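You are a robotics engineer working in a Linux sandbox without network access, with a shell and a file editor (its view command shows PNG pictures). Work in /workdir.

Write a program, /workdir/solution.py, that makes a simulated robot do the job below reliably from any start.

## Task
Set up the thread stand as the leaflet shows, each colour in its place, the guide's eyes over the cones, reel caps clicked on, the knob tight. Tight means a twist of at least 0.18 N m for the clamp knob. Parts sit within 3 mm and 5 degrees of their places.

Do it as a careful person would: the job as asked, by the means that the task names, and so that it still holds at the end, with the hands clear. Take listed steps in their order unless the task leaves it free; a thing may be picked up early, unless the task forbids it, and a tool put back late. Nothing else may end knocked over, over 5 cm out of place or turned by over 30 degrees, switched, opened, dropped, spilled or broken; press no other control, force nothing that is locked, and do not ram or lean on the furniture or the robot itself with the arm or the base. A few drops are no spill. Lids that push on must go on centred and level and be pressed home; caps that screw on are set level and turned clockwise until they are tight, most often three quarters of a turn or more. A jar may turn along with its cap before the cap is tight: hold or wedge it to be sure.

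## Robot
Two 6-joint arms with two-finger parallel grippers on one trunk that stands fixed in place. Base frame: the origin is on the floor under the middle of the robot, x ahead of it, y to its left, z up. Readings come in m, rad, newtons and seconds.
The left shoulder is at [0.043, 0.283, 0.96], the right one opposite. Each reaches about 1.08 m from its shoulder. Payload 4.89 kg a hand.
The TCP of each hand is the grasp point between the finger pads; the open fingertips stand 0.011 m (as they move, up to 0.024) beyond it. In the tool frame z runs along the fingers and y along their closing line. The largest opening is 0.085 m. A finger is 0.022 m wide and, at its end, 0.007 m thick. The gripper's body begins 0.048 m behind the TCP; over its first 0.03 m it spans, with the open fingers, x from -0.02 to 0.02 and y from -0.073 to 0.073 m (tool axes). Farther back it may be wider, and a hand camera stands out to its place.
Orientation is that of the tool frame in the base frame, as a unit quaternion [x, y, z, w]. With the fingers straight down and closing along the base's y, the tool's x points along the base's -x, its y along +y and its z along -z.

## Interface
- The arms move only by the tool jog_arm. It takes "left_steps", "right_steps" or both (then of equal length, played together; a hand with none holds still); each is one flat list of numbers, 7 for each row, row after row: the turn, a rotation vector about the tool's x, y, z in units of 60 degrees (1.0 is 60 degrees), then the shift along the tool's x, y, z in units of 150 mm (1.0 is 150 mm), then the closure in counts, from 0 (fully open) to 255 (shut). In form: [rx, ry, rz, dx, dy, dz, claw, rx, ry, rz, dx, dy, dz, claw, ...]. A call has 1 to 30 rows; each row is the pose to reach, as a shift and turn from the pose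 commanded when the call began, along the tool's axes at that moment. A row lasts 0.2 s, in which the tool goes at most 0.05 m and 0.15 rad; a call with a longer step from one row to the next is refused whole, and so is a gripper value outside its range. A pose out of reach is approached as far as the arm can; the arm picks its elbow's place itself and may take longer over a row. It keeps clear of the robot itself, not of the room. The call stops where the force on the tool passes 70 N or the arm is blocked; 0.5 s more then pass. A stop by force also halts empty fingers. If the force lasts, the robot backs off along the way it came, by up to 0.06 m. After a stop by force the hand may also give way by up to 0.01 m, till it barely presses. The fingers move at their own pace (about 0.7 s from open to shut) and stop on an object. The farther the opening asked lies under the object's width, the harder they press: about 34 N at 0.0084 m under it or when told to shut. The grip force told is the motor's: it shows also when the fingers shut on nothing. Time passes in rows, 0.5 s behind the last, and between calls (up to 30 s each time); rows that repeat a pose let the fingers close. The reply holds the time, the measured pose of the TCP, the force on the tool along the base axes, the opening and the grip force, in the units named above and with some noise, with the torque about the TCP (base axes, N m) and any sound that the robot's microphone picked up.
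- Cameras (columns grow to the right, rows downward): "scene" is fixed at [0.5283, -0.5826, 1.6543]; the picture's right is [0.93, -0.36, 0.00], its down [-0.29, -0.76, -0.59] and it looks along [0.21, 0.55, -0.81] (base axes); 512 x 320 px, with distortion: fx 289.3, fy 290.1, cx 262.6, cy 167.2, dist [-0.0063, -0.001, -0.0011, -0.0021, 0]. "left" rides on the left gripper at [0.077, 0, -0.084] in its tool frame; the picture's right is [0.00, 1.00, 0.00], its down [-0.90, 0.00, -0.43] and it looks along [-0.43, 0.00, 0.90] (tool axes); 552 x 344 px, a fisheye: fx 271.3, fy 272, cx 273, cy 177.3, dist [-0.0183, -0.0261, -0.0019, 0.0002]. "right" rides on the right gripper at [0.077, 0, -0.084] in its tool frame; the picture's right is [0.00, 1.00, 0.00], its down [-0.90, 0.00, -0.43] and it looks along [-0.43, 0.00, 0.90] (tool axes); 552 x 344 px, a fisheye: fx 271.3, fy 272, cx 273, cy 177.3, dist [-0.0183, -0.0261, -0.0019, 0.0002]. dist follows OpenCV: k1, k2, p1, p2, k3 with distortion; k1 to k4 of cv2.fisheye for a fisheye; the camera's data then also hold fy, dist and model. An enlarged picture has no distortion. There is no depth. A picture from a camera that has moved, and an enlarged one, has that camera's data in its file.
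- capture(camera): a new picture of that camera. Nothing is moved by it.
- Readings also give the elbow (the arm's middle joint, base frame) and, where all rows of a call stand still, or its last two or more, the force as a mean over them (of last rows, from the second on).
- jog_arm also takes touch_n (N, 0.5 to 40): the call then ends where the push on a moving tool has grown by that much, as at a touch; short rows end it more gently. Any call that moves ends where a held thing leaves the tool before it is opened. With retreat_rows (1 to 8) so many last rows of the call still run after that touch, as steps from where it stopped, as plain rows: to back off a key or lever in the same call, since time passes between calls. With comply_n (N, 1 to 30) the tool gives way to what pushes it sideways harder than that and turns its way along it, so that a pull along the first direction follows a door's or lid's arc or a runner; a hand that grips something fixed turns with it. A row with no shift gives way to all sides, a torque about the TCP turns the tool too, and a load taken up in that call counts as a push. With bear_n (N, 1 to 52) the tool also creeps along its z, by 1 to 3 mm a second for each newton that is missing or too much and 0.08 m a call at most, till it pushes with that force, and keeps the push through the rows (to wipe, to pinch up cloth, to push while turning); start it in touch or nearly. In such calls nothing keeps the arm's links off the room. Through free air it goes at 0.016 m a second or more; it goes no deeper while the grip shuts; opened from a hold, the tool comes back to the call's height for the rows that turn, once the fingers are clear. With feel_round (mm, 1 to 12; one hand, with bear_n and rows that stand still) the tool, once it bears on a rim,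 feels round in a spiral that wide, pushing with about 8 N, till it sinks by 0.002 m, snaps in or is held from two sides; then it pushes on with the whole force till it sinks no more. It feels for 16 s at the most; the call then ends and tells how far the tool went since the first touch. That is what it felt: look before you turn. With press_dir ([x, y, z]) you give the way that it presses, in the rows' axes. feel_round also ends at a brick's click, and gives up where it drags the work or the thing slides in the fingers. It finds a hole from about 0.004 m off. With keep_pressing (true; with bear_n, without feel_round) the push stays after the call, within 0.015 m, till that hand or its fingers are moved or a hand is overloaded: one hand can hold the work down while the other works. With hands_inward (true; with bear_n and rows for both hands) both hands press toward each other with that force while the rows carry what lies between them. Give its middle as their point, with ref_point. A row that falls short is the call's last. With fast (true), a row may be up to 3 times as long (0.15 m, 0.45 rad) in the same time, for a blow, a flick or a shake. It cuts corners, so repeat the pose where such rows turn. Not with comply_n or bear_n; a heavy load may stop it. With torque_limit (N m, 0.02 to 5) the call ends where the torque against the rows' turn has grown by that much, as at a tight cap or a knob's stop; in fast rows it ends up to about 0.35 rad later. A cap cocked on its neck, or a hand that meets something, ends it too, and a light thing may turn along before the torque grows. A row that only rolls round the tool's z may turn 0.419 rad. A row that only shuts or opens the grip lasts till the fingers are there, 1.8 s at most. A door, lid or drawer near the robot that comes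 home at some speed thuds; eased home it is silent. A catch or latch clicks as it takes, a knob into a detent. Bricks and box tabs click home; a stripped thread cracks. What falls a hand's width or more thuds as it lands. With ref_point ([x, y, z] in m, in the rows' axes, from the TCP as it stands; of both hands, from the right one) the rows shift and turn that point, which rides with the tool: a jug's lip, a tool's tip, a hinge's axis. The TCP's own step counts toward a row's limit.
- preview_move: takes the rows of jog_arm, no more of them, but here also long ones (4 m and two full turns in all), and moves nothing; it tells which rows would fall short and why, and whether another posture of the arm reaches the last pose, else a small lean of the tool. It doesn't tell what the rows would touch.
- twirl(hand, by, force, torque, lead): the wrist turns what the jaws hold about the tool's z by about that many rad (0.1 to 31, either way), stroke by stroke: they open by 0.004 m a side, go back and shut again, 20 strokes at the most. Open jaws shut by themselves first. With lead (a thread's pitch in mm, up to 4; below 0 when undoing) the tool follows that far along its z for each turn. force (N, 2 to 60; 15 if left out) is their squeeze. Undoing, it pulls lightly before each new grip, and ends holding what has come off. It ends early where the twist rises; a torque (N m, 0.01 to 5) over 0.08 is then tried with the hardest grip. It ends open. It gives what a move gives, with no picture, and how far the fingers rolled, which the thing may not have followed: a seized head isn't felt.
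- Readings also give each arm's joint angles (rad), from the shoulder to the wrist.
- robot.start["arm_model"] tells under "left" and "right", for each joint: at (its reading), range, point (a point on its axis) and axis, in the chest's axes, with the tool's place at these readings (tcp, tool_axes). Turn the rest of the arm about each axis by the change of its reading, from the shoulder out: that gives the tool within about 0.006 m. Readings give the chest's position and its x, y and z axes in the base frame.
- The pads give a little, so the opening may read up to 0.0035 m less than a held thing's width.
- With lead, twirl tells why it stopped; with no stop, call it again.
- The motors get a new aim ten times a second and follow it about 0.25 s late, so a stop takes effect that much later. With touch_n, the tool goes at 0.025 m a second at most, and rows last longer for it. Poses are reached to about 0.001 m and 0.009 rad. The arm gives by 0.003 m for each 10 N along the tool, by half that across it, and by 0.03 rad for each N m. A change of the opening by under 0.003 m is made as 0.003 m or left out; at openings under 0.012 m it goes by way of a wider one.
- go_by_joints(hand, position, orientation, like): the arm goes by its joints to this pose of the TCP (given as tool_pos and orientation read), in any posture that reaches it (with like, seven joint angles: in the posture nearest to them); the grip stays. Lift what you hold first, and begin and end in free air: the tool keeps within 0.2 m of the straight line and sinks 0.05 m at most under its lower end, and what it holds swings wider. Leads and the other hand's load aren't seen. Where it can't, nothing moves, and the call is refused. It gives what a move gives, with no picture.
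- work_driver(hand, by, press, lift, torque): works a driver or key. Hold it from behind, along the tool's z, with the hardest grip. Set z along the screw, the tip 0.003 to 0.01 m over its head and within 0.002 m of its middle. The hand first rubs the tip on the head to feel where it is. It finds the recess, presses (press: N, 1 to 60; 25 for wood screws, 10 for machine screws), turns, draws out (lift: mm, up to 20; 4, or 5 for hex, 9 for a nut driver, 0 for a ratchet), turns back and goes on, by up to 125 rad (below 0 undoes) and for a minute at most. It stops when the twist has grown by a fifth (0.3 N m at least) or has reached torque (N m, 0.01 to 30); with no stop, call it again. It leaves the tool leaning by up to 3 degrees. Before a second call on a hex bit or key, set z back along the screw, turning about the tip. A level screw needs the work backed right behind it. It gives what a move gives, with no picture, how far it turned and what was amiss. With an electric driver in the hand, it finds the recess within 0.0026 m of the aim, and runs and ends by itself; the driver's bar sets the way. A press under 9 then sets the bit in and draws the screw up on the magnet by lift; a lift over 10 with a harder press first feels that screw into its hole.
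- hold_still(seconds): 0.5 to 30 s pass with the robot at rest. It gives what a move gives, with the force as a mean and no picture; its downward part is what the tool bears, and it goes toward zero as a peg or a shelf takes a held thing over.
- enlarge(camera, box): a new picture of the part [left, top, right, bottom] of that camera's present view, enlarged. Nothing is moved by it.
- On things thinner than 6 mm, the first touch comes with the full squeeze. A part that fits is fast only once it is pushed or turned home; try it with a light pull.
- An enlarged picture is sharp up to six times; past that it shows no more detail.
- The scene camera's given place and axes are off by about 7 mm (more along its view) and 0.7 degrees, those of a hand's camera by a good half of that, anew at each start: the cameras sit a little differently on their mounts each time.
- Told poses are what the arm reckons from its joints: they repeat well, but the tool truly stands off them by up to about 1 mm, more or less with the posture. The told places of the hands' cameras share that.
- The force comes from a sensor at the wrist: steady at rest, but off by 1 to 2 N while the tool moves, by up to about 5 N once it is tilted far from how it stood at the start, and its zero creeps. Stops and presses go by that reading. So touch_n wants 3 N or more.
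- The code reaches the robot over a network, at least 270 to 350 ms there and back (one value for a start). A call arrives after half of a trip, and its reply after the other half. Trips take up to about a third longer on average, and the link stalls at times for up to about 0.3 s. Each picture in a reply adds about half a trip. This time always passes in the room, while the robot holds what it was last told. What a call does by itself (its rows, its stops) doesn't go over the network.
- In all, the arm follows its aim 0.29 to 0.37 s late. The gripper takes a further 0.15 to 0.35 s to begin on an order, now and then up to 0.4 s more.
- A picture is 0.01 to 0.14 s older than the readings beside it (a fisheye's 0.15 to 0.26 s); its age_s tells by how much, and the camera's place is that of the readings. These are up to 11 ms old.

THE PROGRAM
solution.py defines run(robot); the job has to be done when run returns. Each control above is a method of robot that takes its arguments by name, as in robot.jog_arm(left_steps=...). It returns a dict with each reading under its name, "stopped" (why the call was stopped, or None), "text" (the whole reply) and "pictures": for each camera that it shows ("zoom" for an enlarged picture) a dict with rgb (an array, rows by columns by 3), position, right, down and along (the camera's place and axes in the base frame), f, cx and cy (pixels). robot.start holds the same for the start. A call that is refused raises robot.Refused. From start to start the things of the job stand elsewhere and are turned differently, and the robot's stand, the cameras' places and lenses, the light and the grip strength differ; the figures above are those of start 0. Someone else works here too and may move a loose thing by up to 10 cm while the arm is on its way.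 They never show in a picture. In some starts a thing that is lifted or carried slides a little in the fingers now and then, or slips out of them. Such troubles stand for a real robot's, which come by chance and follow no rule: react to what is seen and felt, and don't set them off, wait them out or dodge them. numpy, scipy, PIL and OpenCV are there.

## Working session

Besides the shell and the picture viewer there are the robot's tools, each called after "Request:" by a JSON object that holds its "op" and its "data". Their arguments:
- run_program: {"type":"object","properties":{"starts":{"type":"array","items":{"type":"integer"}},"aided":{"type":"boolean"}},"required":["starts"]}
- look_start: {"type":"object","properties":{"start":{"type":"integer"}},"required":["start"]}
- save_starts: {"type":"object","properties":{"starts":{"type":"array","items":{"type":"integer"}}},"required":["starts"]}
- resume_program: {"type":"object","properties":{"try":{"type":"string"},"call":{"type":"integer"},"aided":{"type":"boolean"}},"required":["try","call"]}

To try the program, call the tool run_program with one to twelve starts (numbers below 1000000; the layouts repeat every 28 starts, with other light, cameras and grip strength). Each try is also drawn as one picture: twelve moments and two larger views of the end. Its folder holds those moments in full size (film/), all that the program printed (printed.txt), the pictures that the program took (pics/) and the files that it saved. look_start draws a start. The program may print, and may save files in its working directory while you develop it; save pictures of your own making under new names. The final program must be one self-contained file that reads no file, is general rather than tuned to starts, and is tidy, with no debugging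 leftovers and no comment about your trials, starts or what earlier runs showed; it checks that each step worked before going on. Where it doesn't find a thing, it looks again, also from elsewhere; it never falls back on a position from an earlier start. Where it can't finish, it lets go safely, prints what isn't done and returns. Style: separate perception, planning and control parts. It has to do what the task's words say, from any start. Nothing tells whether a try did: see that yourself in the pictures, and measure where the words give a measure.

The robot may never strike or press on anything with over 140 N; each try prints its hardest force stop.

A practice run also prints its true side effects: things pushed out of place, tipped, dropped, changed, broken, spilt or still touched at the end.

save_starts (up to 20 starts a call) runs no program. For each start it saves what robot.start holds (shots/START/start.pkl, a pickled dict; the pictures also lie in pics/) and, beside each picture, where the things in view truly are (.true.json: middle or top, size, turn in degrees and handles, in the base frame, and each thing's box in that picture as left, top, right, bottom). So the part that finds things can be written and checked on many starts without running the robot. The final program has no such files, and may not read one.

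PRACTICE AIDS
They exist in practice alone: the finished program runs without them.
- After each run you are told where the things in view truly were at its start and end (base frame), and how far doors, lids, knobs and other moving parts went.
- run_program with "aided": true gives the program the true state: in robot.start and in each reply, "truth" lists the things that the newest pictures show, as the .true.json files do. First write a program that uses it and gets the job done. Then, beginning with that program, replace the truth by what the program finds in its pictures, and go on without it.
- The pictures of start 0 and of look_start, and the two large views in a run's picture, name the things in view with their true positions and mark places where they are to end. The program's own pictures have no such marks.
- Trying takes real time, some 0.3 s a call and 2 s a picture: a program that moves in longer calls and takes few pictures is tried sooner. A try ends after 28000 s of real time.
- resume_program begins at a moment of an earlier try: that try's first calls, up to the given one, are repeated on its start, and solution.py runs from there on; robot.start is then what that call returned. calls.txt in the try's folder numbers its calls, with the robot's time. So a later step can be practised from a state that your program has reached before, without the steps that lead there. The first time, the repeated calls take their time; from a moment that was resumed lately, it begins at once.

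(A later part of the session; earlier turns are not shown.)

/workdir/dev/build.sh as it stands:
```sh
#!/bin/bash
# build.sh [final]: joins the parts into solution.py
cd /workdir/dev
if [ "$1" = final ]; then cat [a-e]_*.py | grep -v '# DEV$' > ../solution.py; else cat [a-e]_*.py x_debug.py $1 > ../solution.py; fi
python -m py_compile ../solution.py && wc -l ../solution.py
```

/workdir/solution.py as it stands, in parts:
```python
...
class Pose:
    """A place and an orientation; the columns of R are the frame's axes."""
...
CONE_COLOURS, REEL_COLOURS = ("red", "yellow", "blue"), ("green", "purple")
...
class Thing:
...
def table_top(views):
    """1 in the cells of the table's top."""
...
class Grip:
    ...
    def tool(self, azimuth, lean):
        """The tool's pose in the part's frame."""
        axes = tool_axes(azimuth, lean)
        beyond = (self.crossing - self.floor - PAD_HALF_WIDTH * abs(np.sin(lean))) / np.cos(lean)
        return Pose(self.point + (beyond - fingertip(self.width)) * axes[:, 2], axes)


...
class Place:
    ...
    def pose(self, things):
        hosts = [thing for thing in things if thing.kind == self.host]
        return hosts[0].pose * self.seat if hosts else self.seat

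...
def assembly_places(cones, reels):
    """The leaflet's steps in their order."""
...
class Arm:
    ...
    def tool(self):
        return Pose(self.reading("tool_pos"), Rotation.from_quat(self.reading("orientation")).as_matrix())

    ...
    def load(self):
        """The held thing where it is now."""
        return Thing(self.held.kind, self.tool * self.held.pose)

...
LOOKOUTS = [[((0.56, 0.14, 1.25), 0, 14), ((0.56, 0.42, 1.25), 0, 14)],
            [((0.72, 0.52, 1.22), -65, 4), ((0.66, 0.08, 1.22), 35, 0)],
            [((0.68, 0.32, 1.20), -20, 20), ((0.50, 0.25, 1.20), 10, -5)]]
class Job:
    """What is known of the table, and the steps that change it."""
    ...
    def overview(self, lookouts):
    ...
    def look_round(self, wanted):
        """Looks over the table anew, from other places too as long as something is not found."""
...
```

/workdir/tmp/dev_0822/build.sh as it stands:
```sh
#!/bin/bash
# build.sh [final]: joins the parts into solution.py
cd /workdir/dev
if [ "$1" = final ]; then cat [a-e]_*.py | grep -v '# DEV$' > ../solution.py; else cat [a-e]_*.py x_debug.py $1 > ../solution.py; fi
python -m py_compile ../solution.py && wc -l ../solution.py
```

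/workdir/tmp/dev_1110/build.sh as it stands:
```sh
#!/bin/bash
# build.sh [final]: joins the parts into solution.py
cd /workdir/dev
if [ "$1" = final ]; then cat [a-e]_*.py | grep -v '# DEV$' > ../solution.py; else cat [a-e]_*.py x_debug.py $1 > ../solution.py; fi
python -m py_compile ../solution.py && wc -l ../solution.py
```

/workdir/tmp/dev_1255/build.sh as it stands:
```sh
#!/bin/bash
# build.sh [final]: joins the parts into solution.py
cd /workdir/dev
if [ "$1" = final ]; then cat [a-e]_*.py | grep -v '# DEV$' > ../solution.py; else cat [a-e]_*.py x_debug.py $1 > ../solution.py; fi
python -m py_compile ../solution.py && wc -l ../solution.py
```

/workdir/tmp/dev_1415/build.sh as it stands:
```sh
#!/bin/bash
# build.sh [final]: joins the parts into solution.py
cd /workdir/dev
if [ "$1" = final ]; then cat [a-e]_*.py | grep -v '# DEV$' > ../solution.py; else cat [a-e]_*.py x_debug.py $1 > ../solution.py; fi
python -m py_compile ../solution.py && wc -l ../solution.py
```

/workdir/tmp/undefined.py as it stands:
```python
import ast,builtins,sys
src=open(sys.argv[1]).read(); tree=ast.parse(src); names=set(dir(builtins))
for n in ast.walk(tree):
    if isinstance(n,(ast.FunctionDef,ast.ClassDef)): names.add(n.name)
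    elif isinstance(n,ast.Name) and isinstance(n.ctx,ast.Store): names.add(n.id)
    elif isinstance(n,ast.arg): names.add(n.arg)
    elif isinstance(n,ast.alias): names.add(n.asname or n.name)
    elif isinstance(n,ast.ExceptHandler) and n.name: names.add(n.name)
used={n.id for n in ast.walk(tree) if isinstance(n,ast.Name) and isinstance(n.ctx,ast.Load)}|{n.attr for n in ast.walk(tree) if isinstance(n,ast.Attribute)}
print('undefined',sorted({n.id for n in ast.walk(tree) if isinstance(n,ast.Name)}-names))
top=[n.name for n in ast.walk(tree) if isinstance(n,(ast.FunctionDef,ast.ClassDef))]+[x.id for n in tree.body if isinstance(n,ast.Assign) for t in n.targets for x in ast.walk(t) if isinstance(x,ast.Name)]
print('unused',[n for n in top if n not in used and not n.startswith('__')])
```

Request:
{"op": "run_program", "data": {"starts": [219,220,221,222,223,224,225,226,227,228,229,230], "aided": false}}

```text
start 219: the program ran to its end; ended at 966 s after 398 calls; force stops 0; side effects: none; picture: runs/040_start219/film.png
truly, at the start (base frame, m): thread stand base middle [0.815, -0.08, 0.782], turned -90.0 degrees; cone holder middle [1.018, 0.103, 0.765], turned -86.0 degrees; cone holder middle [0.726, 0.442, 0.765], turned 10.0 degrees; cone holder middle [0.661, 0.133, 0.765], turned -131.0 degrees; red overlock cone middle [0.76, 0.214, 0.796], turned 127.0 degrees; yellow overlock cone middle [0.867, 0.287, 0.796], turned -157.0 degrees; blue overlock cone middle [0.863, 0.138, 0.796], turned -9.0 degrees; green cotton reel middle [0.732, -0.286, 0.767], turned 74.0 degrees; purple cotton reel middle [0.906, -0.262, 0.767], turned -152.0 degrees; pin cushion middle [0.633, -0.455, 0.758], turned -45.0 degrees; guide mast middle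 [0.887, -0.372, 0.849], turned -97.0 degrees; thread guide middle [0.657, -0.05, 0.747], turned -107.0 degrees; reel cap middle [0.656, -0.232, 0.748], turned 94.0 degrees; reel cap middle [0.658, -0.353, 0.748], turned 162.0 degrees; clamp knob middle [0.851, -0.262, 0.752], turned -164.0 degrees; mast block middle [0.887, -0.372, 0.756], turned -97.0 degrees
truly, at the end (base frame, m): thread stand base middle [0.814, -0.08, 0.782], turned -90.0 degrees; cone holder middle [0.822, -0.169, 0.779], turned -65.0 degrees; cone holder middle [0.822, 0.01, 0.779], turned -20.0 degrees; cone holder middle [0.823, -0.08, 0.779], turned 58.0 degrees; red overlock cone middle [0.822, 0.01, 0.814], turned 118.0 degrees; yellow overlock cone middle [0.822, -0.08, 0.814], turned -177.0 degrees; blue overlock cone middle [0.823, -0.169, 0.814], turned -28.0 degrees; green cotton reel middle [0.762, 0.02, 0.781], turned 45.0 degrees; purple cotton reel middle [0.763, -0.035, 0.781], turned -152.0 degrees; pin cushion middle [0.764, -0.165, 0.772], turned -25.0 degrees; guide mast middle [0.872, -0.079, 0.857], turned -89.0 degrees; thread guide middle [0.848, -0.079, 0.941], turned -90.0 degrees; reel cap middle [0.762, 0.02, 0.817], turned 114.0 degrees; reel cap middle [0.762, -0.035, 0.817], turned 161.0 degrees; clamp knob middle [0.872, -0.079, 0.96], turned 139.0 degrees
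holder: something has been moved
holder: something has been moved
The thread stand is set up.

start 220: the program ran to its end; ended at 934 s after 380 calls; force stops 0; side effects: none; picture: runs/040_start220/film.png
truly, at the start (base frame, m): thread stand base middle [0.798, -0.035, 0.782], turned -90.0 degrees; cone holder middle [0.94, -0.077, 0.765], turned -110.0 degrees; cone holder middle [0.888, 0.188, 0.765], turned 61.0 degrees; cone holder middle [0.858, 0.359, 0.765], turned 122.0 degrees; red overlock cone middle [0.64, 0.171, 0.796], turned 25.0 degrees; yellow overlock cone middle [0.93, 0.063, 0.796], turned -97.0 degrees; blue overlock cone middle [0.792, 0.174, 0.796], turned -129.0 degrees; green cotton reel middle [0.959, -0.295, 0.767], turned -119.0 degrees; purple cotton reel middle [0.881, -0.495, 0.767], turned -157.0 degrees; pin cushion middle [0.696, -0.334, 0.758], turned 54.0 degrees; guide mast middle [0.866, -0.249, 0.849], turned -105.0 degrees; thread guide middle [0.636, -0.098, 0.747], turned -93.0 degrees; reel cap middle [0.854, -0.334, 0.748], turned 153.0 degrees; reel cap middle [0.621, -0.301, 0.748], turned 146.0 degrees; clamp knob middle [0.695, -0.399, 0.752], turned 23.0 degrees
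truly, at the end (base frame, m): thread stand base middle [0.798, -0.035, 0.782], turned -90.0 degrees; cone holder middle [0.806, -0.125, 0.779], turned 171.0 degrees; cone holder middle [0.806, 0.055, 0.779], turned 51.0 degrees; cone holder middle [0.806, -0.035, 0.779], turned -28.0 degrees; red overlock cone middle [0.806, 0.056, 0.814], turned 14.0 degrees; yellow overlock cone middle [0.806, -0.035, 0.814], turned -97.0 degrees; blue overlock cone middle [0.806, -0.125, 0.814], turned -159.0 degrees; green cotton reel middle [0.745, 0.065, 0.781], turned -149.0 degrees; purple cotton reel middle [0.745, 0.01, 0.781], turned -147.0 degrees; pin cushion middle [0.747, -0.12, 0.772], turned 94.0 degrees; guide mast middle [0.856, -0.035, 0.857], turned -89.0 degrees; thread guide middle [0.832, -0.035, 0.941], turned -90.0 degrees; reel cap middle [0.746, 0.01, 0.817], turned 83.0 degrees; reel cap middle [0.746, 0.065, 0.817], turned 135.0 degrees; clamp knob middle [0.856, -0.035, 0.96], turned 28.0 degrees
The thread stand is set up.

start 221: the program ran to its end; ended at 1023 s after 384 calls; force stops 0; side effects: none; picture: runs/040_start221/film.png
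truly, at the start (base frame, m): thread stand base middle [0.797, -0.039, 0.782], turned -91.0 degrees; cone holder middle [0.927, 0.214, 0.765], turned 15.0 degrees; cone holder middle [0.75, 0.431, 0.765], turned 89.0 degrees; cone holder middle [0.977, 0.417, 0.765], turned -138.0 degrees; red overlock cone middle [0.705, 0.23, 0.796], turned 80.0 degrees; yellow overlock cone middle [0.997, 0.127, 0.796], turned -14.0 degrees; blue overlock cone middle [0.818, 0.184, 0.796], turned -52.0 degrees; green cotton reel middle [0.77, -0.553, 0.767], turned 134.0 degrees; purple cotton reel middle [0.784, -0.405, 0.767], turned 85.0 degrees; pin cushion middle [0.999, -0.442, 0.758], turned -85.0 degrees; guide mast middle [0.75, -0.298, 0.849], turned -59.0 degrees; thread guide middle [0.63, -0.091, 0.747], turned -87.0 degrees; reel cap middle [0.774, -0.487, 0.748], turned 138.0 degrees; reel cap middle [0.636, -0.362, 0.748], turned -21.0 degrees; clamp knob middle [0.644, -0.248, 0.752], turned 12.0 degrees; mast block middle [0.75, -0.298, 0.756], turned -59.0 degrees
truly, at the end (base frame, m): thread stand base middle [0.797, -0.039, 0.782], turned -91.0 degrees; cone holder middle [0.804, -0.129, 0.779], turned -3.0 degrees; cone holder middle [0.806, 0.05, 0.779], turned 58.0 degrees; cone holder middle [0.805, -0.04, 0.779], turned -58.0 degrees; red overlock cone middle [0.806, 0.049, 0.814], turned 68.0 degrees; yellow overlock cone middle [0.805, -0.04, 0.814], turned -15.0 degrees; blue overlock cone middle [0.803, -0.129, 0.814], turned -83.0 degrees; green cotton reel middle [0.747, 0.061, 0.781], turned 123.0 degrees; purple cotton reel middle [0.746, 0.006, 0.781], turned 102.0 degrees; pin cushion middle [0.746, -0.124, 0.772], turned -76.0 degrees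; guide mast middle [0.855, -0.04, 0.857], turned 89.0 degrees; thread guide middle [0.831, -0.039, 0.941], turned -91.0 degrees; reel cap middle [0.746, 0.006, 0.817], turned 151.0 degrees; reel cap middle [0.746, 0.061, 0.817], turned -23.0 degrees; clamp knob middle [0.855, -0.04, 0.96], turned 19.0 degrees
holder: the left arm was stopped: stopped in row 8 (left hand): the held thing left the tool; the commanded pose is now the measured one
The thread stand is set up.

start 222: the program ran to its end; ended at 1193 s after 486 calls; force stops 0; side effects: none; picture: runs/040_start222/film.png
truly, at the start (base frame, m): thread stand base middle [0.819, -0.086, 0.782], turned -86.0 degrees; cone holder middle [0.755, 0.337, 0.765], turned -91.0 degrees; cone holder middle [0.665, 0.254, 0.765], turned 72.0 degrees; cone holder middle [0.743, 0.442, 0.765], turned 103.0 degrees; red overlock cone middle [0.796, 0.219, 0.796], turned -149.0 degrees; yellow overlock cone middle [1.011, 0.172, 0.796], turned 33.0 degrees; blue overlock cone middle [0.993, 0.338, 0.796], turned 64.0 degrees; green cotton reel middle [0.673, -0.538, 0.767], turned -43.0 degrees; purple cotton reel middle [0.688, -0.448, 0.767], turned 140.0 degrees; pin cushion middle [0.674, -0.221, 0.758], turned 77.0 degrees; guide mast middle [0.898, -0.296, 0.849], turned -99.0 degrees; thread guide middle [0.654, -0.051, 0.747], turned 104.0 degrees; reel cap middle [0.813, -0.509, 0.748], turned 44.0 degrees; reel cap middle [0.714, -0.303, 0.748], turned -150.0 degrees; clamp knob middle [0.871, -0.396, 0.752], turned -160.0 degrees; mast block middle [0.898, -0.296, 0.756], turned -99.0 degrees
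truly, at the end (base frame, m): thread stand base middle [0.819, -0.086, 0.782], turned -86.0 degrees; cone holder middle [0.833, -0.175, 0.779], turned -126.0 degrees; cone holder middle [0.82, 0.004, 0.779], turned 57.0 degrees; cone holder middle [0.827, -0.086, 0.779], turned 139.0 degrees; red overlock cone middle [0.819, 0.004, 0.814], turned -155.0 degrees; yellow overlock cone middle [0.828, -0.086, 0.814], turned 27.0 degrees; blue overlock cone middle [0.833, -0.176, 0.814], turned 28.0 degrees; green cotton reel middle [0.76, 0.01, 0.781], turned -49.0 degrees; purple cotton reel middle [0.764, -0.045, 0.781], turned 154.0 degrees; pin cushion middle [0.774, -0.174, 0.772], turned 70.0 degrees; guide mast middle [0.876, -0.082, 0.857], turned -84.0 degrees; thread guide middle [0.853, -0.084, 0.941], turned -86.0 degrees; reel cap middle [0.764, -0.045, 0.817], turned 58.0 degrees; reel cap middle [0.76, 0.01, 0.817], turned -157.0 degrees; clamp knob middle [0.876, -0.082, 0.96], turned -168.0 degrees
holder: the left arm was stopped: stopped in row 19 (left hand): the held thing left the tool; the commanded pose is now the measured one
yellow cone: something has been moved
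yellow cone: something has been moved
The thread stand is set up.

start 223: the program ran to its end; ended at 1012 s after 427 calls; force stops 0; side effects: none; picture: runs/040_start223/film.png
truly, at the start (base frame, m): thread stand base middle [0.888, -0.041, 0.782], turned -9.0 degrees; cone holder middle [0.772, 0.121, 0.765], turned 138.0 degrees; cone holder middle [1.071, 0.378, 0.765], turned 5.0 degrees; cone holder middle [0.869, 0.283, 0.765], turned 67.0 degrees; red overlock cone middle [0.726, 0.335, 0.796], turned -15.0 degrees; yellow overlock cone middle [0.812, 0.485, 0.796], turned 173.0 degrees; blue overlock cone middle [0.891, 0.161, 0.796], turned -121.0 degrees; green cotton reel middle [0.695, -0.443, 0.767], turned -14.0 degrees; purple cotton reel middle [0.699, -0.182, 0.767], turned 89.0 degrees; pin cushion middle [0.788, -0.431, 0.758], turned 109.0 degrees; guide mast middle [0.8, -0.257, 0.849], turned -121.0 degrees; thread guide middle [0.668, -0.019, 0.747], turned 80.0 degrees; reel cap middle [0.92, -0.353, 0.748], turned -138.0 degrees; reel cap middle [0.99, -0.378, 0.748], turned -137.0 degrees; clamp knob middle [0.707, -0.342, 0.752], turned -80.0 degrees; mast block middle [0.8, -0.257, 0.756], turned -121.0 degrees
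truly, at the end (base frame, m): thread stand base middle [0.887, -0.041, 0.782], turned -9.0 degrees; cone holder middle [0.889, -0.033, 0.779], turned 168.0 degrees; cone holder middle [0.978, -0.047, 0.779], turned -3.0 degrees; cone holder middle [0.8, -0.02, 0.779], turned 68.0 degrees; red overlock cone middle [0.8, -0.021, 0.814], turned -34.0 degrees; yellow overlock cone middle [0.888, -0.033, 0.814], turned 174.0 degrees; blue overlock cone middle [0.978, -0.046, 0.814], turned -130.0 degrees; green cotton reel middle [0.781, -0.077, 0.781], turned 47.0 degrees; purple cotton reel middle [0.835, -0.085, 0.781], turned 159.0 degrees; pin cushion middle [0.964, -0.103, 0.772], turned 180.0 degrees; guide mast middle [0.896, 0.016, 0.857], turned 174.0 degrees; thread guide middle [0.892, -0.007, 0.941], turned -9.0 degrees; reel cap middle [0.781, -0.078, 0.817], turned -77.0 degrees; reel cap middle [0.835, -0.086, 0.817], turned -75.0 degrees; clamp knob middle [0.896, 0.016, 0.96], turned -41.0 degrees
The thread stand is set up.

start 224: the program ran to its end; ended at 902 s after 371 calls; force stops 0; side effects: none; picture: runs/040_start224/film.png
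truly, at the start (base frame, m): thread stand base middle [0.8, 0.034, 0.782], turned -86.0 degrees; cone holder middle [0.802, 0.322, 0.765], turned -60.0 degrees; cone holder middle [0.643, 0.265, 0.765], turned -168.0 degrees; cone holder middle [0.682, 0.366, 0.765], turned -71.0 degrees; red overlock cone middle [0.836, 0.478, 0.796], turned 150.0 degrees; yellow overlock cone middle [0.711, 0.474, 0.796], turned -37.0 degrees; blue overlock cone middle [0.968, 0.331, 0.796], turned 147.0 degrees; green cotton reel middle [0.892, -0.436, 0.767], turned 107.0 degrees; purple cotton reel middle [0.861, -0.333, 0.767], turned 36.0 degrees; pin cushion middle [0.712, -0.306, 0.758], turned -17.0 degrees; guide mast middle [0.848, -0.189, 0.849], turned -104.0 degrees; thread guide middle [0.645, 0.037, 0.747], turned -86.0 degrees; reel cap middle [0.699, -0.418, 0.748], turned 113.0 degrees; reel cap middle [0.851, -0.277, 0.748], turned 162.0 degrees; clamp knob middle [0.944, -0.088, 0.752], turned -18.0 degrees; mast block middle [0.848, -0.189, 0.756], turned -104.0 degrees
truly, at the end (base frame, m): thread stand base middle [0.8, 0.034, 0.782], turned -86.0 degrees; cone holder middle [0.808, 0.034, 0.779], turned 175.0 degrees; cone holder middle [0.801, 0.124, 0.779], turned 176.0 degrees; cone holder middle [0.814, -0.056, 0.779], turned -97.0 degrees; red overlock cone middle [0.801, 0.124, 0.814], turned 123.0 degrees; yellow overlock cone middle [0.808, 0.034, 0.814], turned -93.0 degrees; blue overlock cone middle [0.813, -0.055, 0.814], turned 121.0 degrees; green cotton reel middle [0.741, 0.129, 0.781], turned 77.0 degrees; purple cotton reel middle [0.745, 0.075, 0.781], turned 48.0 degrees; pin cushion middle [0.755, -0.054, 0.772], turned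 -5.0 degrees; guide mast middle [0.858, 0.038, 0.857], turned -85.0 degrees; thread guide middle [0.834, 0.036, 0.941], turned -86.0 degrees; reel cap middle [0.741, 0.13, 0.817], turned 120.0 degrees; reel cap middle [0.745, 0.075, 0.817], turned 95.0 degrees; clamp knob middle [0.858, 0.038, 0.96], turned -69.0 degrees
The thread stand is set up.

start 225: the program ran to its end; ended at 942 s after 370 calls; force stops 0; side effects: none; picture: runs/040_start225/film.png
truly, at the start (base frame, m): thread stand base middle [0.885, 0.073, 0.782], turned 97.0 degrees; cone holder middle [0.621, 0.248, 0.765], turned 75.0 degrees; cone holder middle [0.711, 0.326, 0.765], turned -150.0 degrees; cone holder middle [0.93, 0.322, 0.765], turned -98.0 degrees; red overlock cone middle [0.779, 0.451, 0.796], turned -22.0 degrees; yellow overlock cone middle [0.883, 0.43, 0.796], turned 147.0 degrees; blue overlock cone middle [0.642, 0.498, 0.796], turned 35.0 degrees; green cotton reel middle [0.814, -0.265, 0.767], turned 126.0 degrees; purple cotton reel middle [0.748, -0.467, 0.767], turned -134.0 degrees; pin cushion middle [0.645, -0.24, 0.758], turned 35.0 degrees; guide mast middle [0.828, -0.165, 0.849], turned -114.0 degrees; thread guide middle [0.665, 0.053, 0.747], turned -62.0 degrees; reel cap middle [0.964, -0.31, 0.748], turned 78.0 degrees; reel cap middle [0.906, -0.302, 0.748], turned -65.0 degrees; clamp knob middle [0.665, -0.329, 0.752], turned -83.0 degrees; mast block middle [0.828, -0.165, 0.756], turned -114.0 degrees
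truly, at the end (base frame, m): thread stand base middle [0.885, 0.073, 0.782], turned 97.0 degrees; cone holder middle [0.889, -0.017, 0.779], turned 32.0 degrees; cone holder middle [0.878, 0.072, 0.779], turned -73.0 degrees; cone holder middle [0.867, 0.162, 0.779], turned -111.0 degrees; red overlock cone middle [0.888, -0.018, 0.814], turned -56.0 degrees; yellow overlock cone middle [0.877, 0.072, 0.814], turned 134.0 degrees; blue overlock cone middle [0.866, 0.162, 0.814], turned 2.0 degrees; green cotton reel middle [0.949, -0.02, 0.781], turned 136.0 degrees; purple cotton reel middle [0.942, 0.035, 0.781], turned -60.0 degrees; pin cushion middle [0.924, 0.163, 0.772], turned 102.0 degrees; guide mast middle [0.828, 0.066, 0.857], turned -82.0 degrees; thread guide middle [0.851, 0.069, 0.941], turned 97.0 degrees; reel cap middle [0.942, 0.035, 0.817], turned 135.0 degrees; reel cap middle [0.949, -0.02, 0.817], turned -57.0 degrees; clamp knob middle [0.828, 0.066, 0.96], turned -73.0 degrees
The thread stand is set up.

start 226: the program ran to its end; ended at 924 s after 377 calls; force stops 0; side effects: none; picture: runs/040_start226/film.png
truly, at the start (base frame, m): thread stand base middle [0.763, 0.014, 0.782], turned 89.0 degrees; cone holder middle [0.705, 0.211, 0.765], turned -135.0 degrees; cone holder middle [0.905, 0.229, 0.765], turned -68.0 degrees; cone holder middle [0.696, 0.352, 0.765], turned 123.0 degrees; red overlock cone middle [0.838, 0.442, 0.796], turned 156.0 degrees; yellow overlock cone middle [0.962, 0.052, 0.796], turned 18.0 degrees; blue overlock cone middle [1.008, 0.245, 0.796], turned 133.0 degrees; green cotton reel middle [0.912, -0.094, 0.767], turned -107.0 degrees; purple cotton reel middle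 [0.959, -0.18, 0.767], turned -93.0 degrees; pin cushion middle [0.949, -0.435, 0.758], turned 96.0 degrees; guide mast middle [0.867, -0.276, 0.849], turned -100.0 degrees; thread guide middle [0.612, -0.034, 0.747], turned 94.0 degrees; reel cap middle [0.888, -0.405, 0.748], turned 154.0 degrees; reel cap middle [0.787, -0.214, 0.748], turned -114.0 degrees; clamp knob middle [0.741, -0.313, 0.752], turned 16.0 degrees; mast block middle [0.867, -0.276, 0.756], turned -100.0 degrees
truly, at the end (base frame, m): thread stand base middle [0.763, 0.014, 0.782], turned 89.0 degrees; cone holder middle [0.753, -0.075, 0.779], turned -146.0 degrees; cone holder middle [0.757, 0.104, 0.779], turned -80.0 degrees; cone holder middle [0.755, 0.014, 0.779], turned 152.0 degrees; red overlock cone middle [0.752, -0.076, 0.814], turned 109.0 degrees; yellow overlock cone middle [0.755, 0.014, 0.814], turned -103.0 degrees; blue overlock cone middle [0.757, 0.104, 0.814], turned 132.0 degrees; green cotton reel middle [0.812, -0.087, 0.781], turned 32.0 degrees; purple cotton reel middle [0.814, -0.032, 0.781], turned -104.0 degrees; pin cushion middle [0.814, 0.097, 0.772], turned 124.0 degrees; guide mast middle [0.705, 0.015, 0.857], turned -90.0 degrees; thread guide middle [0.728, 0.014, 0.941], turned 88.0 degrees; reel cap middle [0.812, -0.087, 0.817], turned 154.0 degrees; reel cap middle [0.814, -0.032, 0.817], turned -135.0 degrees; clamp knob middle [0.705, 0.015, 0.96], turned -35.0 degrees
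red cone: the red cone is not where it was
The thread stand is set up.

start 227: the program ran to its end; ended at 968 s after 417 calls; force stops 0; side effects: none; picture: runs/040_start227/film.png
truly, at the start (base frame, m): thread stand base middle [0.86, -0.023, 0.782], turned -97.0 degrees; cone holder middle [0.894, 0.191, 0.765], turned 116.0 degrees; cone holder middle [0.822, 0.517, 0.765], turned 62.0 degrees; cone holder middle [0.967, 0.333, 0.765], turned 78.0 degrees; red overlock cone middle [0.685, 0.311, 0.796], turned 118.0 degrees; yellow overlock cone middle [0.941, 0.47, 0.796], turned 138.0 degrees; blue overlock cone middle [0.712, 0.438, 0.796], turned 13.0 degrees; green cotton reel middle [0.646, -0.077, 0.767], turned -131.0 degrees; purple cotton reel middle [0.609, -0.321, 0.767], turned -154.0 degrees; pin cushion middle [0.824, -0.463, 0.758], turned 91.0 degrees; guide mast middle [0.834, -0.267, 0.849], turned -116.0 degrees; thread guide middle [0.663, 0.068, 0.747], turned -55.0 degrees; reel cap middle [0.736, -0.29, 0.748], turned -50.0 degrees; reel cap middle [0.728, -0.21, 0.748], turned -100.0 degrees; clamp knob middle [0.639, -0.232, 0.752], turned -105.0 degrees
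truly, at the end (base frame, m): thread stand base middle [0.86, -0.023, 0.782], turned -97.0 degrees; cone holder middle [0.857, -0.113, 0.779], turned 100.0 degrees; cone holder middle [0.879, 0.065, 0.779], turned 16.0 degrees; cone holder middle [0.868, -0.024, 0.779], turned 60.0 degrees; red overlock cone middle [0.878, 0.065, 0.814], turned 101.0 degrees; yellow overlock cone middle [0.868, -0.024, 0.814], turned 101.0 degrees; blue overlock cone middle [0.856, -0.114, 0.814], turned -24.0 degrees; green cotton reel middle [0.821, 0.082, 0.781], turned -137.0 degrees; purple cotton reel middle [0.814, 0.028, 0.781], turned -161.0 degrees; pin cushion middle [0.799, -0.102, 0.772], turned 94.0 degrees; guide mast middle [0.917, -0.03, 0.857], turned -94.0 degrees; thread guide middle [0.894, -0.027, 0.941], turned -96.0 degrees; reel cap middle [0.82, 0.082, 0.817], turned -17.0 degrees; reel cap middle [0.814, 0.028, 0.817], turned -47.0 degrees; clamp knob middle [0.917, -0.03, 0.96], turned -84.0 degrees
cap: the cap is not where it was
The thread stand is set up.

start 228: the program ran to its end; ended at 1375 s after 582 calls; force stops 0; side effects: none; picture: runs/040_start228/film.png
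truly, at the start (base frame, m): thread stand base middle [0.861, -0.002, 0.782], turned -87.0 degrees; cone holder middle [0.884, 0.213, 0.765], turned -122.0 degrees; cone holder middle [0.666, 0.37, 0.765], turned -148.0 degrees; cone holder middle [0.713, 0.124, 0.765], turned -29.0 degrees; red overlock cone middle [0.853, 0.451, 0.796], turned -109.0 degrees; yellow overlock cone middle [1.052, 0.322, 0.796], turned -137.0 degrees; blue overlock cone middle [0.786, 0.307, 0.796], turned 153.0 degrees; green cotton reel middle [0.61, -0.43, 0.767], turned 177.0 degrees; purple cotton reel middle [0.973, -0.367, 0.767], turned -113.0 degrees; pin cushion middle [0.808, -0.487, 0.758], turned 40.0 degrees; guide mast middle [0.819, -0.244, 0.849], turned -58.0 degrees; thread guide middle [0.683, -0.065, 0.747], turned -94.0 degrees; reel cap middle [0.63, -0.365, 0.748], turned -25.0 degrees; reel cap middle [0.648, -0.25, 0.748], turned -91.0 degrees; clamp knob middle [0.905, -0.271, 0.752], turned -18.0 degrees; mast block middle [0.819, -0.244, 0.756], turned -58.0 degrees
truly, at the end (base frame, m): thread stand base middle [0.861, -0.002, 0.782], turned -87.0 degrees; cone holder middle [0.874, -0.091, 0.779], turned -138.0 degrees; cone holder middle [0.863, 0.088, 0.779], turned -175.0 degrees; cone holder middle [0.869, -0.002, 0.779], turned -136.0 degrees; red overlock cone middle [0.863, 0.088, 0.814], turned -136.0 degrees; yellow overlock cone middle [0.869, -0.001, 0.814], turned -153.0 degrees; blue overlock cone middle [0.874, -0.091, 0.814], turned 127.0 degrees; green cotton reel middle [0.803, 0.095, 0.781], turned 179.0 degrees; purple cotton reel middle [0.806, 0.041, 0.781], turned -27.0 degrees; pin cushion middle [0.815, -0.09, 0.772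], turned 64.0 degrees; guide mast middle [0.918, 0.002, 0.857], turned -86.0 degrees; thread guide middle [0.895, 0.001, 0.941], turned -87.0 degrees; reel cap middle [0.806, 0.04, 0.817], turned -22.0 degrees; reel cap middle [0.803, 0.095, 0.817], turned -65.0 degrees; clamp knob middle [0.918, 0.002, 0.96], turned -6.0 degrees
yellow cone: something has been moved
yellow cone: something has been moved
purple reel: the purple reel is not where it was
purple reel: the right arm was stopped: stopped in row 10 (right hand): the held thing left the tool; the commanded pose is now the measured one
The thread stand is set up.

start 229: the program ran to its end; ended at 921 s after 374 calls; force stops 0; side effects: none; picture: runs/040_start229/film.png
truly, at the start (base frame, m): thread stand base middle [0.804, 0.018, 0.782], turned -92.0 degrees; cone holder middle [0.621, 0.332, 0.765], turned 111.0 degrees; cone holder middle [0.758, 0.473, 0.765], turned -175.0 degrees; cone holder middle [0.953, 0.368, 0.765], turned -78.0 degrees; red overlock cone middle [0.806, 0.234, 0.796], turned 59.0 degrees; yellow overlock cone middle [0.715, 0.231, 0.796], turned -80.0 degrees; blue overlock cone middle [0.954, 0.165, 0.796], turned -45.0 degrees; green cotton reel middle [0.971, -0.397, 0.767], turned 173.0 degrees; purple cotton reel middle [0.745, -0.46, 0.767], turned 72.0 degrees; pin cushion middle [0.799, -0.38, 0.758], turned 14.0 degrees; guide mast middle [0.831, -0.263, 0.849], turned -92.0 degrees; thread guide middle [0.625, -0.055, 0.747], turned -89.0 degrees; reel cap middle [0.888, -0.184, 0.748], turned 82.0 degrees; reel cap middle [0.748, -0.234, 0.748], turned -47.0 degrees; clamp knob middle [0.615, -0.483, 0.752], turned -45.0 degrees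; mast block middle [0.831, -0.263, 0.756], turned -92.0 degrees
truly, at the end (base frame, m): thread stand base middle [0.804, 0.018, 0.782], turned -92.0 degrees; cone holder middle [0.811, 0.018, 0.779], turned -32.0 degrees; cone holder middle [0.815, 0.108, 0.779], turned 152.0 degrees; cone holder middle [0.808, -0.072, 0.779], turned -110.0 degrees; red overlock cone middle [0.815, 0.108, 0.814], turned 47.0 degrees; yellow overlock cone middle [0.81, 0.017, 0.814], turned -82.0 degrees; blue overlock cone middle [0.807, -0.072, 0.814], turned -58.0 degrees; green cotton reel middle [0.756, 0.12, 0.781], turned 151.0 degrees; purple cotton reel middle [0.753, 0.065, 0.781], turned 80.0 degrees; pin cushion middle [0.75, -0.065, 0.772], turned 22.0 degrees; guide mast middle [0.862, 0.016, 0.857], turned -91.0 degrees; thread guide middle [0.838, 0.017, 0.941], turned -92.0 degrees; reel cap middle [0.753, 0.065, 0.817], turned 50.0 degrees; reel cap middle [0.755, 0.12, 0.817], turned -60.0 degrees; clamp knob middle [0.862, 0.016, 0.96], turned -16.0 degrees
The thread stand is set up.

start 230: the program ran to its end; ended at 1001 s after 403 calls; force stops 0; side effects: none; picture: runs/040_start230/film.png
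truly, at the start (base frame, m): thread stand base middle [0.793, 0.006, 0.782], turned -87.0 degrees; cone holder middle [0.807, 0.533, 0.765], turned 96.0 degrees; cone holder middle [0.844, 0.231, 0.765], turned 56.0 degrees; cone holder middle [0.806, 0.439, 0.765], turned -137.0 degrees; red overlock cone middle [0.938, 0.048, 0.796], turned 53.0 degrees; yellow overlock cone middle [0.919, 0.457, 0.796], turned -8.0 degrees; blue overlock cone middle [0.686, 0.339, 0.796], turned -12.0 degrees; green cotton reel middle [0.605, -0.181, 0.767], turned -69.0 degrees; purple cotton reel middle [0.854, -0.366, 0.767], turned 83.0 degrees; pin cushion middle [1.038, -0.333, 0.758], turned -90.0 degrees; guide mast middle [0.764, -0.272, 0.849], turned -91.0 degrees; thread guide middle [0.619, 0.081, 0.747], turned -89.0 degrees; reel cap middle [0.841, -0.277, 0.748], turned 26.0 degrees; reel cap middle [0.955, -0.135, 0.748], turned -36.0 degrees; clamp knob middle [0.683, -0.243, 0.752], turned -15.0 degrees; mast block middle [0.764, -0.272, 0.756], turned -91.0 degrees
truly, at the end (base frame, m): thread stand base middle [0.792, 0.006, 0.782], turned -87.0 degrees; cone holder middle [0.795, 0.096, 0.779], turned 59.0 degrees; cone holder middle [0.806, -0.083, 0.779], turned 40.0 degrees; cone holder middle [0.801, 0.007, 0.779], turned 77.0 degrees; red overlock cone middle [0.795, 0.097, 0.814], turned 46.0 degrees; yellow overlock cone middle [0.801, 0.007, 0.814], turned -54.0 degrees; blue overlock cone middle [0.805, -0.082, 0.814], turned -49.0 degrees; green cotton reel middle [0.735, 0.103, 0.781], turned -59.0 degrees; purple cotton reel middle [0.738, 0.048, 0.781], turned 96.0 degrees; pin cushion middle [0.747, -0.082, 0.772], turned -106.0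 degrees; guide mast middle [0.85, 0.01, 0.857], turned -88.0 degrees; thread guide middle [0.826, 0.009, 0.941], turned -87.0 degrees; reel cap middle [0.734, 0.103, 0.817], turned 19.0 degrees; reel cap middle [0.738, 0.048, 0.817], turned -2.0 degrees; clamp knob middle [0.85, 0.01, 0.96], turned -6.0 degrees
green reel: the green reel is not where it was
The thread stand is set up.
```

```bash
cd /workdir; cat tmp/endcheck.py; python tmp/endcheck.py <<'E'
219 814 -80 -90 822 -169 822 10 823 -80 822 10 822 -80 823 -169 762 20 763 -35 764 -165 872 -79 848 -79 762 20 762 -35 872 -79 -89 -90
220 798 -35 -90 806 -125 806 55 806 -35 806 56 806 -35 806 -125 745 65 745 10 747 -120 856 -35 832 -35 746 10 746 65 856 -35 -89 -90
221 797 -39 -91 804 -129 806 50 805 -40 806 49 805 -40 803 -129 747 61 746 6 746 -124 855 -40 831 -39 746 6 746 61 855 -40 89 -91
222 819 -86 -86 833 -175 820 4 827 -86 819 4 828 -86 833 -176 760 10 764 -45 774 -174 876 -82 853 -84 764 -45 760 10 876 -82 -84 -86
223 887 -41 -9 889 -33 978 -47 800 -20 800 -21 888 -33 978 -46 781 -77 835 -85 964 -103 896 16 892 -7 781 -78 835 -86 896 16 174 -9
224 800 34 -86 808 34 801 124 814 -56 801 124 808 34 813 -55 741 129 745 75 755 -54 858 38 834 36 741 130 745 75 858 38 -85 -86
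225 885 73 97 889 -17 878 72 867 162 888 -18 877 72 866 162 949 -20 942 35 924 163 828 66 851 69 942 35 949 -20 828 66 -82 97
226 763 14 89 753 -75 757 104 755 14 752 -76 755 14 757 104 812 -87 814 -32 814 97 705 15 728 14 812 -87 814 -32 705 15 -90 88
227 860 -23 -97 857 -113 879 65 868 -24 878 65 868 -24 856 -114 821 82 814 28 799 -102 917 -30 894 -27 820 82 814 28 917 -30 -94 -96
228 861 -2 -87 874 -91 863 88 869 -2 863 88 869 -1 874 -91 803 95 806 41 815 -90 918 2 895 1 806 40 803 95 918 2 -86 -87
229 804 18 -92 811 18 815 108 808 -72 815 108 810 17 807 -72 756 120 753 65 750 -65 862 16 838 17 753 65 755 120 862 16 -91 -92
230 792 6 -87 795 96 806 -83 801 7 795 97 801 7 805 -82 735 103 738 48 747 -82 850 10 826 9 734 103 738 48 850 10 -88 -87
E
tail -25 runs/040_start228/calls.txt | cut -c1-200
```

```text
"""paste 'name x y z yaw' rows; checks against places in the base frame"""
import numpy as np, sys, re
W={"holder":[(-.09,.008),(0,.008),(.09,.008)],"red":[(-.09,.008)],"yellow":[(0,.008)],"blue":[(.09,.008)],"green":[(-.1,-.052)],"purple":[(-.045,-.052)],
   "cushion":[(.085,-.05)],"mast":[(0,.058)],"guide":[(0,.0345)],"cap":[(-.1,-.052),(-.045,-.052)],"knob":[(0,.058)]}
N=["holder"]*3+["red","yellow","blue","green","purple","cushion","mast","guide","cap","cap","knob"]
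for l in sys.stdin:
    v=l.split()
    if not v: continue
    s,v=v[0],np.array(v[1:],float); b=v[:2]/1e3; a=np.radians(v[2]); P=v[3:31].reshape(-1,2)/1e3; ym,yg=v[31:33]
    best=None
    for da in np.radians(np.linspace(-.5,.5,11)):
        R=np.array([[np.cos(a+da),-np.sin(a+da)],[np.sin(a+da),np.cos(a+da)]])
        e=[min(np.linalg.norm((p-b)@R-w) for w in W[n]) for n,p in zip(N,P)]
        if best is None or sum(e)<sum(best): best=e
    print(s,"worst %.1f mm (%s)"%(1e3*max(best),N[int(np.argmax(best))]),"mast %+d guide %+d deg"%((ym-v[2]+90)%180-90,(yg-v[2]+180)%360-180))
219 worst 1.4 mm (blue) mast +1 guide +0 deg
220 worst 1.0 mm (purple) mast +1 guide +0 deg
221 worst 1.9 mm (red) mast +0 guide +0 deg
222 worst 1.6 mm (red) mast +2 guide +0 deg
223 worst 1.5 mm (red) mast +3 guide +0 deg
224 worst 1.4 mm (blue) mast +1 guide +0 deg
225 worst 1.3 mm (holder) mast +1 guide +0 deg
226 worst 1.2 mm (cushion) mast +1 guide -1 deg
227 worst 1.2 mm (cushion) mast +3 guide +1 deg
228 worst 1.2 mm (purple) mast +1 guide +0 deg
229 worst 2.1 mm (yellow) mast +1 guide +0 deg
230 worst 1.4 mm (blue) mast -1 guide +0 deg
558 1334.8 s jog_arm
559 1336.0 s jog_arm
560 1337.1 s jog_arm
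561 1338.7 s jog_arm
562 1340.3 s jog_arm
563 1341.9 s jog_arm
564 1343.5 s jog_arm
565 1345.2 s jog_arm
566 1346.7 s jog_arm
567 1348.3 s jog_arm
568 1350.1 s jog_arm
569 1350.4 s enlarge
570 1353.3 s jog_arm
571 1353.7 s enlarge
572 1355.4 s jog_arm
573 1357.6 s jog_arm
574 1359.2 s jog_arm
575 1361.0 s jog_arm
576 1362.6 s jog_arm
577 1364.3 s jog_arm
578 1365.8 s jog_arm
579 1367.4 s jog_arm
580 1368.9 s jog_arm
581 1369.2 s enlarge
582 1375.0 s jog_arm
```

View /workdir/runs/040_start228/film.png

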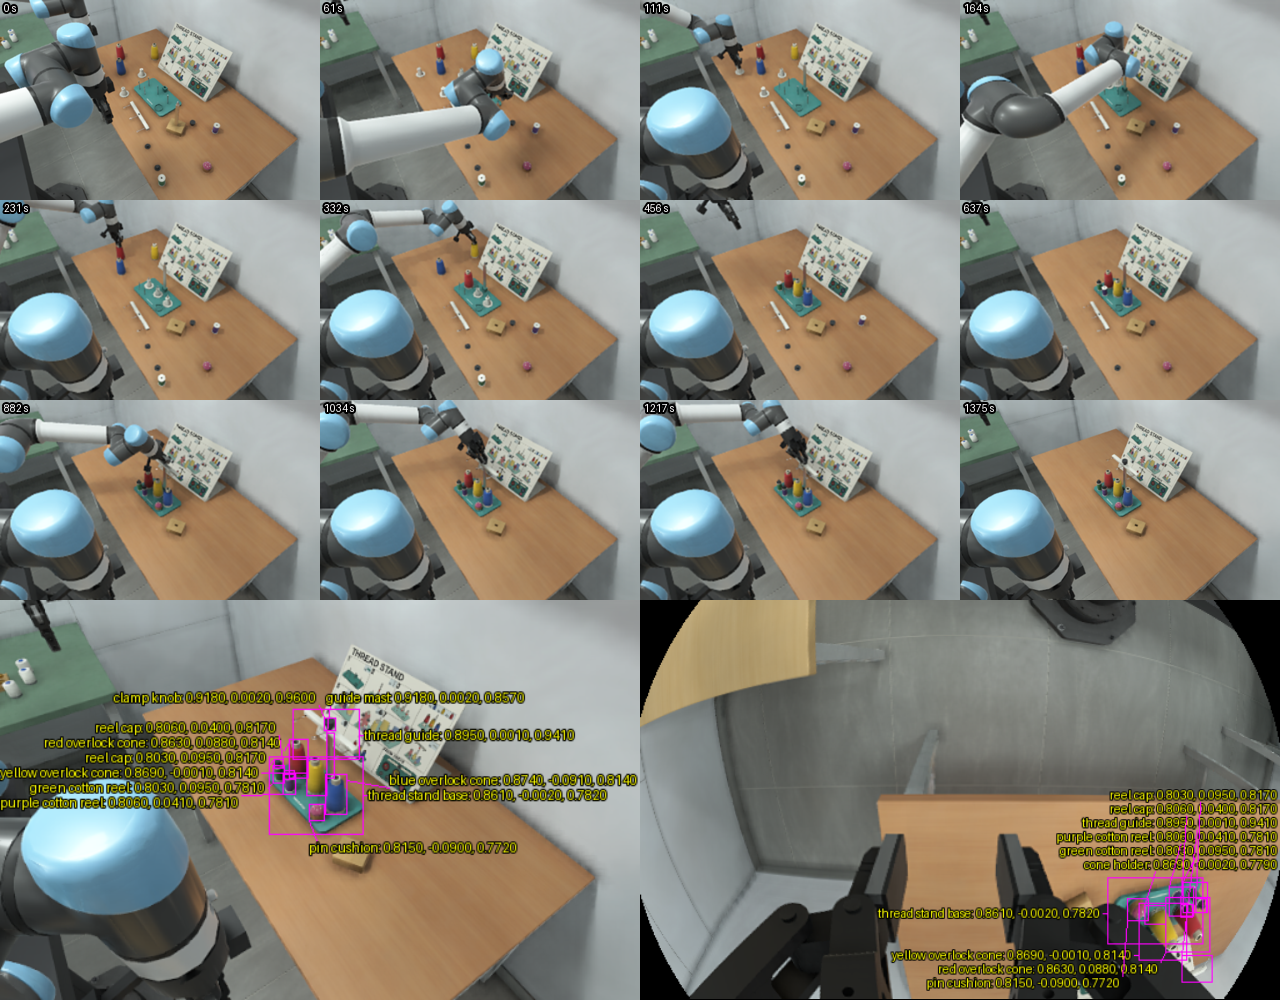

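```bash
cd /workdir; for s in 27 17; do echo == $s; grep -n -A9 "DROP guide" runs/039_start$s/log.txt | cut -c1-170; done; awk '$2>718 && $2<740' runs/039_start27/calls.txt; grep -n "cap" runs/039_start17/log.txt | grep -v "^[0-9]*:    cap" | cut -c1-160 | head -30
```

```text
== 27
492:SAY DROP guide share 0.64 [ 0.8374 -0.013   1.0152]
493-  jog left 3 {}  t 726.5 p [ 0.7962 -0.0226  1.0429] off [-0.0745  0.6478 -0.1967] F [-0.8 -0.3 -0.8] M [ 0.08 -0.1  -0.01] open 0.0300 []
494-  jog left 1 {}  t 728.3 p [ 0.7962 -0.0226  1.0429] off [-0.0745  0.6478 -0.1967] F [-1.1 -0.3 -1.1] M [ 0.08 -0.16 -0.02] open 0.0000 []
495-SETBACK the left arm was stopped: dropped on purpose
496-  jog left 5 {}  t 730.2 p [ 0.796  -0.0231  1.0828] off [-0.2 -0.5 -0.1] F [-0.7  0.1 -0.7] M [ 0.01 -0.09 -0.04] open 0.0000 []
497-  jog left 11 {}  t 734.2 p [0.6552 0.1394 1.1874] off [ 0.1658 -0.6     0.2769] F [-0.3 -0.3 -1. ] M [ 0.08 -0.05  0.  ] open 0.0848 []
498-  view 73 t 734.2
499-  jog left 12 {}  t 738.0 p [0.6555 0.4193 1.1883] off [ 0.4658 -0.7     1.1769] F [-0.6 -0.2 -1. ] M [ 0.05 -0.1  -0.01] open 0.0853 []
500-  view 74 t 738.0
501-  jog left 12 {}  t 741.9 p [0.4211 0.5005 1.1209] off [1.1 0.5 0.9] F [-0.6 -0.4  0.3] M [ 0.09 -0.06 -0.02] open 0.0848 []
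== 17
449:SAY DROP guide share 0.53 [0.7903 0.009  0.9553]
450-  jog right 3 {}  t 662.1 p [ 0.7908 -0.0366  0.9832] off [-0.4103 -0.161   0.0534] F [0.1 0.5 0.5] M [-0.09  0.02  0.01] open 0.0299 []
451-  jog right 1 {}  t 664.2 p [ 0.7908 -0.0366  0.9831] off [-0.4103 -0.161  -0.0466] F [0.  0.5 0.3] M [-0.09  0.01  0.01] open 0.0000 []
452-SETBACK the right arm was stopped: dropped on purpose
453-  jog right 4 {}  t 666.0 p [ 0.7903 -0.0369  1.0235] off [-0.5 -0.3  0.4] F [-0.3  0.7  0.4] M [-0.14 -0.03 -0.05] open 0.0000 []
454-  jog right 17 {}  t 671.5 p [ 0.6547 -0.14    1.1876] off [-0.3342  0.      0.4769] F [-0.6  0.2  0.7] M [ 0.   -0.08  0.  ] open 0.0853 []
455-  view 68 t 671.5
456-  jog right 12 {}  t 675.5 p [ 0.6556 -0.4199  1.1866] off [ 0.5658  0.1    -0.5231] F [-0.5  0.6  0.9] M [-0.07 -0.03 -0.01] open 0.0853 []
457-  view 69 t 675.5
458-  jog right 12 {}  t 679.6 p [ 0.4199 -0.4998  1.1195] off [-0.1  0.2 -0.5] F [-0.5  0.7  0.5] M [-0.1  -0.06  0.03] open 0.0853 []
293 719.7 s jog_arm
294 725.0 s jog_arm
295 726.5 s jog_arm
296 728.3 s jog_arm
297 730.2 s jog_arm
298 734.2 s jog_arm
299 734.5 s enlarge
300 738.0 s jog_arm
301 738.3 s enlarge
337:== cap right cost 1.4 Grip(width=0.015, floor=0.0037, crossing=0.014, azimuths=None, offset=0.0, cost=0.0, spare=0.016) 0 base
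341:refit cap sup 0.90 n 52 shift [ 1.   1.9 -0.1] turn [0. 0. 0.]
344:refit cap sup 0.88 n 48 shift [0.2 0.3 0.2] turn [0. 0. 0.]
350:SAY DROP cap share 0.92 [0.7572 0.1053 0.8331]
390:== cap right cost 1.4 Grip(width=0.015, floor=0.0037, crossing=0.014, azimuths=None, offset=0.0, cost=0.0, spare=0.016) 0 base
393:refit cap sup 0.90 n 52 shift [ 0.3  0.8 -0.1] turn [0. 0. 0.]
396:refit cap sup 0.88 n 48 shift [ 0.3  0.8 -0. ] turn [0. 0. 0.]
403:held cap sup 1.00 n 12 shift [ 0.1 -0.   0. ] turn [-0. -0.  0.] in tool [-0.1  0.  -0. ]
414:SAY cap r0 tries 0 h 1.3>0.2 | sup 0.94 47 [-0.4  0.4  0.9] tilt 0.2 yaw -0.0
```

```bash
cd /workdir; awk '$2>661 && $2<668' runs/039_start17/calls.txt
cat > tmp/mkresume.py <<'E'
"""mkresume.py RUN VIEW_BEFORE_DROP HAND [unclicked]: writes dev/x_exp18.py, which restores the job's state"""
import sys,pickle,numpy as np
d,i,hand=sys.argv[1],int(sys.argv[2]),sys.argv[3]
V=pickle.load(open(d+'/views.pkl','rb'))
T=[(k,p.tolist(),R.tolist()) for k,p,R in V[i]['things'] if k!='guide']
M={r['hand']:r['mount'].tolist() for r in V[:i+1]}
open('dev/x_exp18.py','w').write('''

def survey(self):
    for hand, mount in %r.items():
        self.arms[hand].mount[:] = mount
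    self.things = [Thing(k, Pose(p, R)) for k, p, R in %r]
    self.places = assembly_places(CONE_COLOURS, REEL_COLOURS)[:-1]
    self.busy, self.trouble_spot = %r, self.arms[%r].tool.p
    for place in self.places[:-1]:
        seat = place.pose(self.things).p
        part = min((t for t in self.things if t.kind == place.kind), key=lambda t: np.linalg.norm(t.pose.p - seat))
        if not (%r and place.kind == "cap" and abs(place.seat.p[0] + 0.1) < 0.01):
            self.filled[place] = part
    self.top = table_top(self.overview(LOOKOUTS[0]))
    self.look_round("guide")
Job.survey = survey
Job.draw_base = Job.tighten = Job.straighten = lambda self, place: None
'''%(M,T,hand,hand,len(sys.argv)>4))
E
python tmp/mkresume.py runs/039_start27 73 left; dev/build.sh x_exp18.py; python tmp/undefined.py solution.py
```

```text
257 662.1 s jog_arm
258 664.2 s jog_arm
259 666.0 s jog_arm
2583 ../solution.py
undefined []
unused ['run']
```

Request:
{"op": "resume_program", "data": {"try": "039_start27", "call": 297, "aided": false}}

```text
start 27: the program ran to its end; ended at 2654 s after 561 calls; force stops 0; side effects: none; picture: runs/041_start27/film.png
truly, at the start (base frame, m): thread stand base middle [0.888, -0.041, 0.782], turned -9.0 degrees; cone holder middle [0.772, 0.121, 0.765], turned 138.0 degrees; cone holder middle [1.071, 0.378, 0.765], turned 5.0 degrees; cone holder middle [0.869, 0.283, 0.765], turned 67.0 degrees; red overlock cone middle [0.726, 0.335, 0.796], turned -15.0 degrees; yellow overlock cone middle [0.812, 0.485, 0.796], turned 173.0 degrees; blue overlock cone middle [0.891, 0.161, 0.796], turned -121.0 degrees; green cotton reel middle [0.695, -0.443, 0.767], turned -14.0 degrees; purple cotton reel middle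 [0.699, -0.182, 0.767], turned 89.0 degrees; pin cushion middle [0.788, -0.431, 0.758], turned 109.0 degrees; guide mast middle [0.8, -0.257, 0.849], turned -121.0 degrees; thread guide middle [0.668, -0.019, 0.747], turned 80.0 degrees; reel cap middle [0.92, -0.353, 0.748], turned -138.0 degrees; reel cap middle [0.99, -0.378, 0.748], turned -137.0 degrees; clamp knob middle [0.707, -0.342, 0.752], turned -80.0 degrees; mast block middle [0.8, -0.257, 0.756], turned -121.0 degrees
truly, at the end (base frame, m): thread stand base middle [0.888, -0.041, 0.782], turned -9.0 degrees; cone holder middle [0.889, -0.033, 0.779], turned 168.0 degrees; cone holder middle [0.978, -0.047, 0.779], turned -3.0 degrees; cone holder middle [0.8, -0.02, 0.779], turned 68.0 degrees; red overlock cone middle [0.799, -0.021, 0.814], turned -33.0 degrees; yellow overlock cone middle [0.889, -0.033, 0.814], turned 171.0 degrees; blue overlock cone middle [0.978, -0.046, 0.814], turned -130.0 degrees; green cotton reel middle [0.781, -0.077, 0.781], turned 47.0 degrees; purple cotton reel middle [0.835, -0.085, 0.781], turned 159.0 degrees; pin cushion middle [0.964, -0.103, 0.772], turned 179.0 degrees; guide mast middle [0.896, 0.016, 0.857], turned 171.0 degrees; thread guide middle [0.893, -0.008, 0.941], turned -9.0 degrees; reel cap middle [0.781, -0.078, 0.817], turned -74.0 degrees; reel cap middle [0.835, -0.086, 0.817], turned -75.0 degrees; clamp knob middle [0.707, -0.342, 0.752], turned -80.0 degrees
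guide: the guide could not be brought to its place
guide: the guide could not be brought to its place
guide: the guide could not be brought to its place
guide: the left arm was stopped: stopped in row 4 (left hand): the held thing left the tool; the commanded pose is now the measured one
guide: the left arm was stopped: stopped in row 6 (left hand): the held thing left the tool; the commanded pose is now the measured one
guide: the left arm was stopped: stopped in row 4 (left hand): the held thing left the tool; the commanded pose is now the measured one
The thread stand is set up.
```

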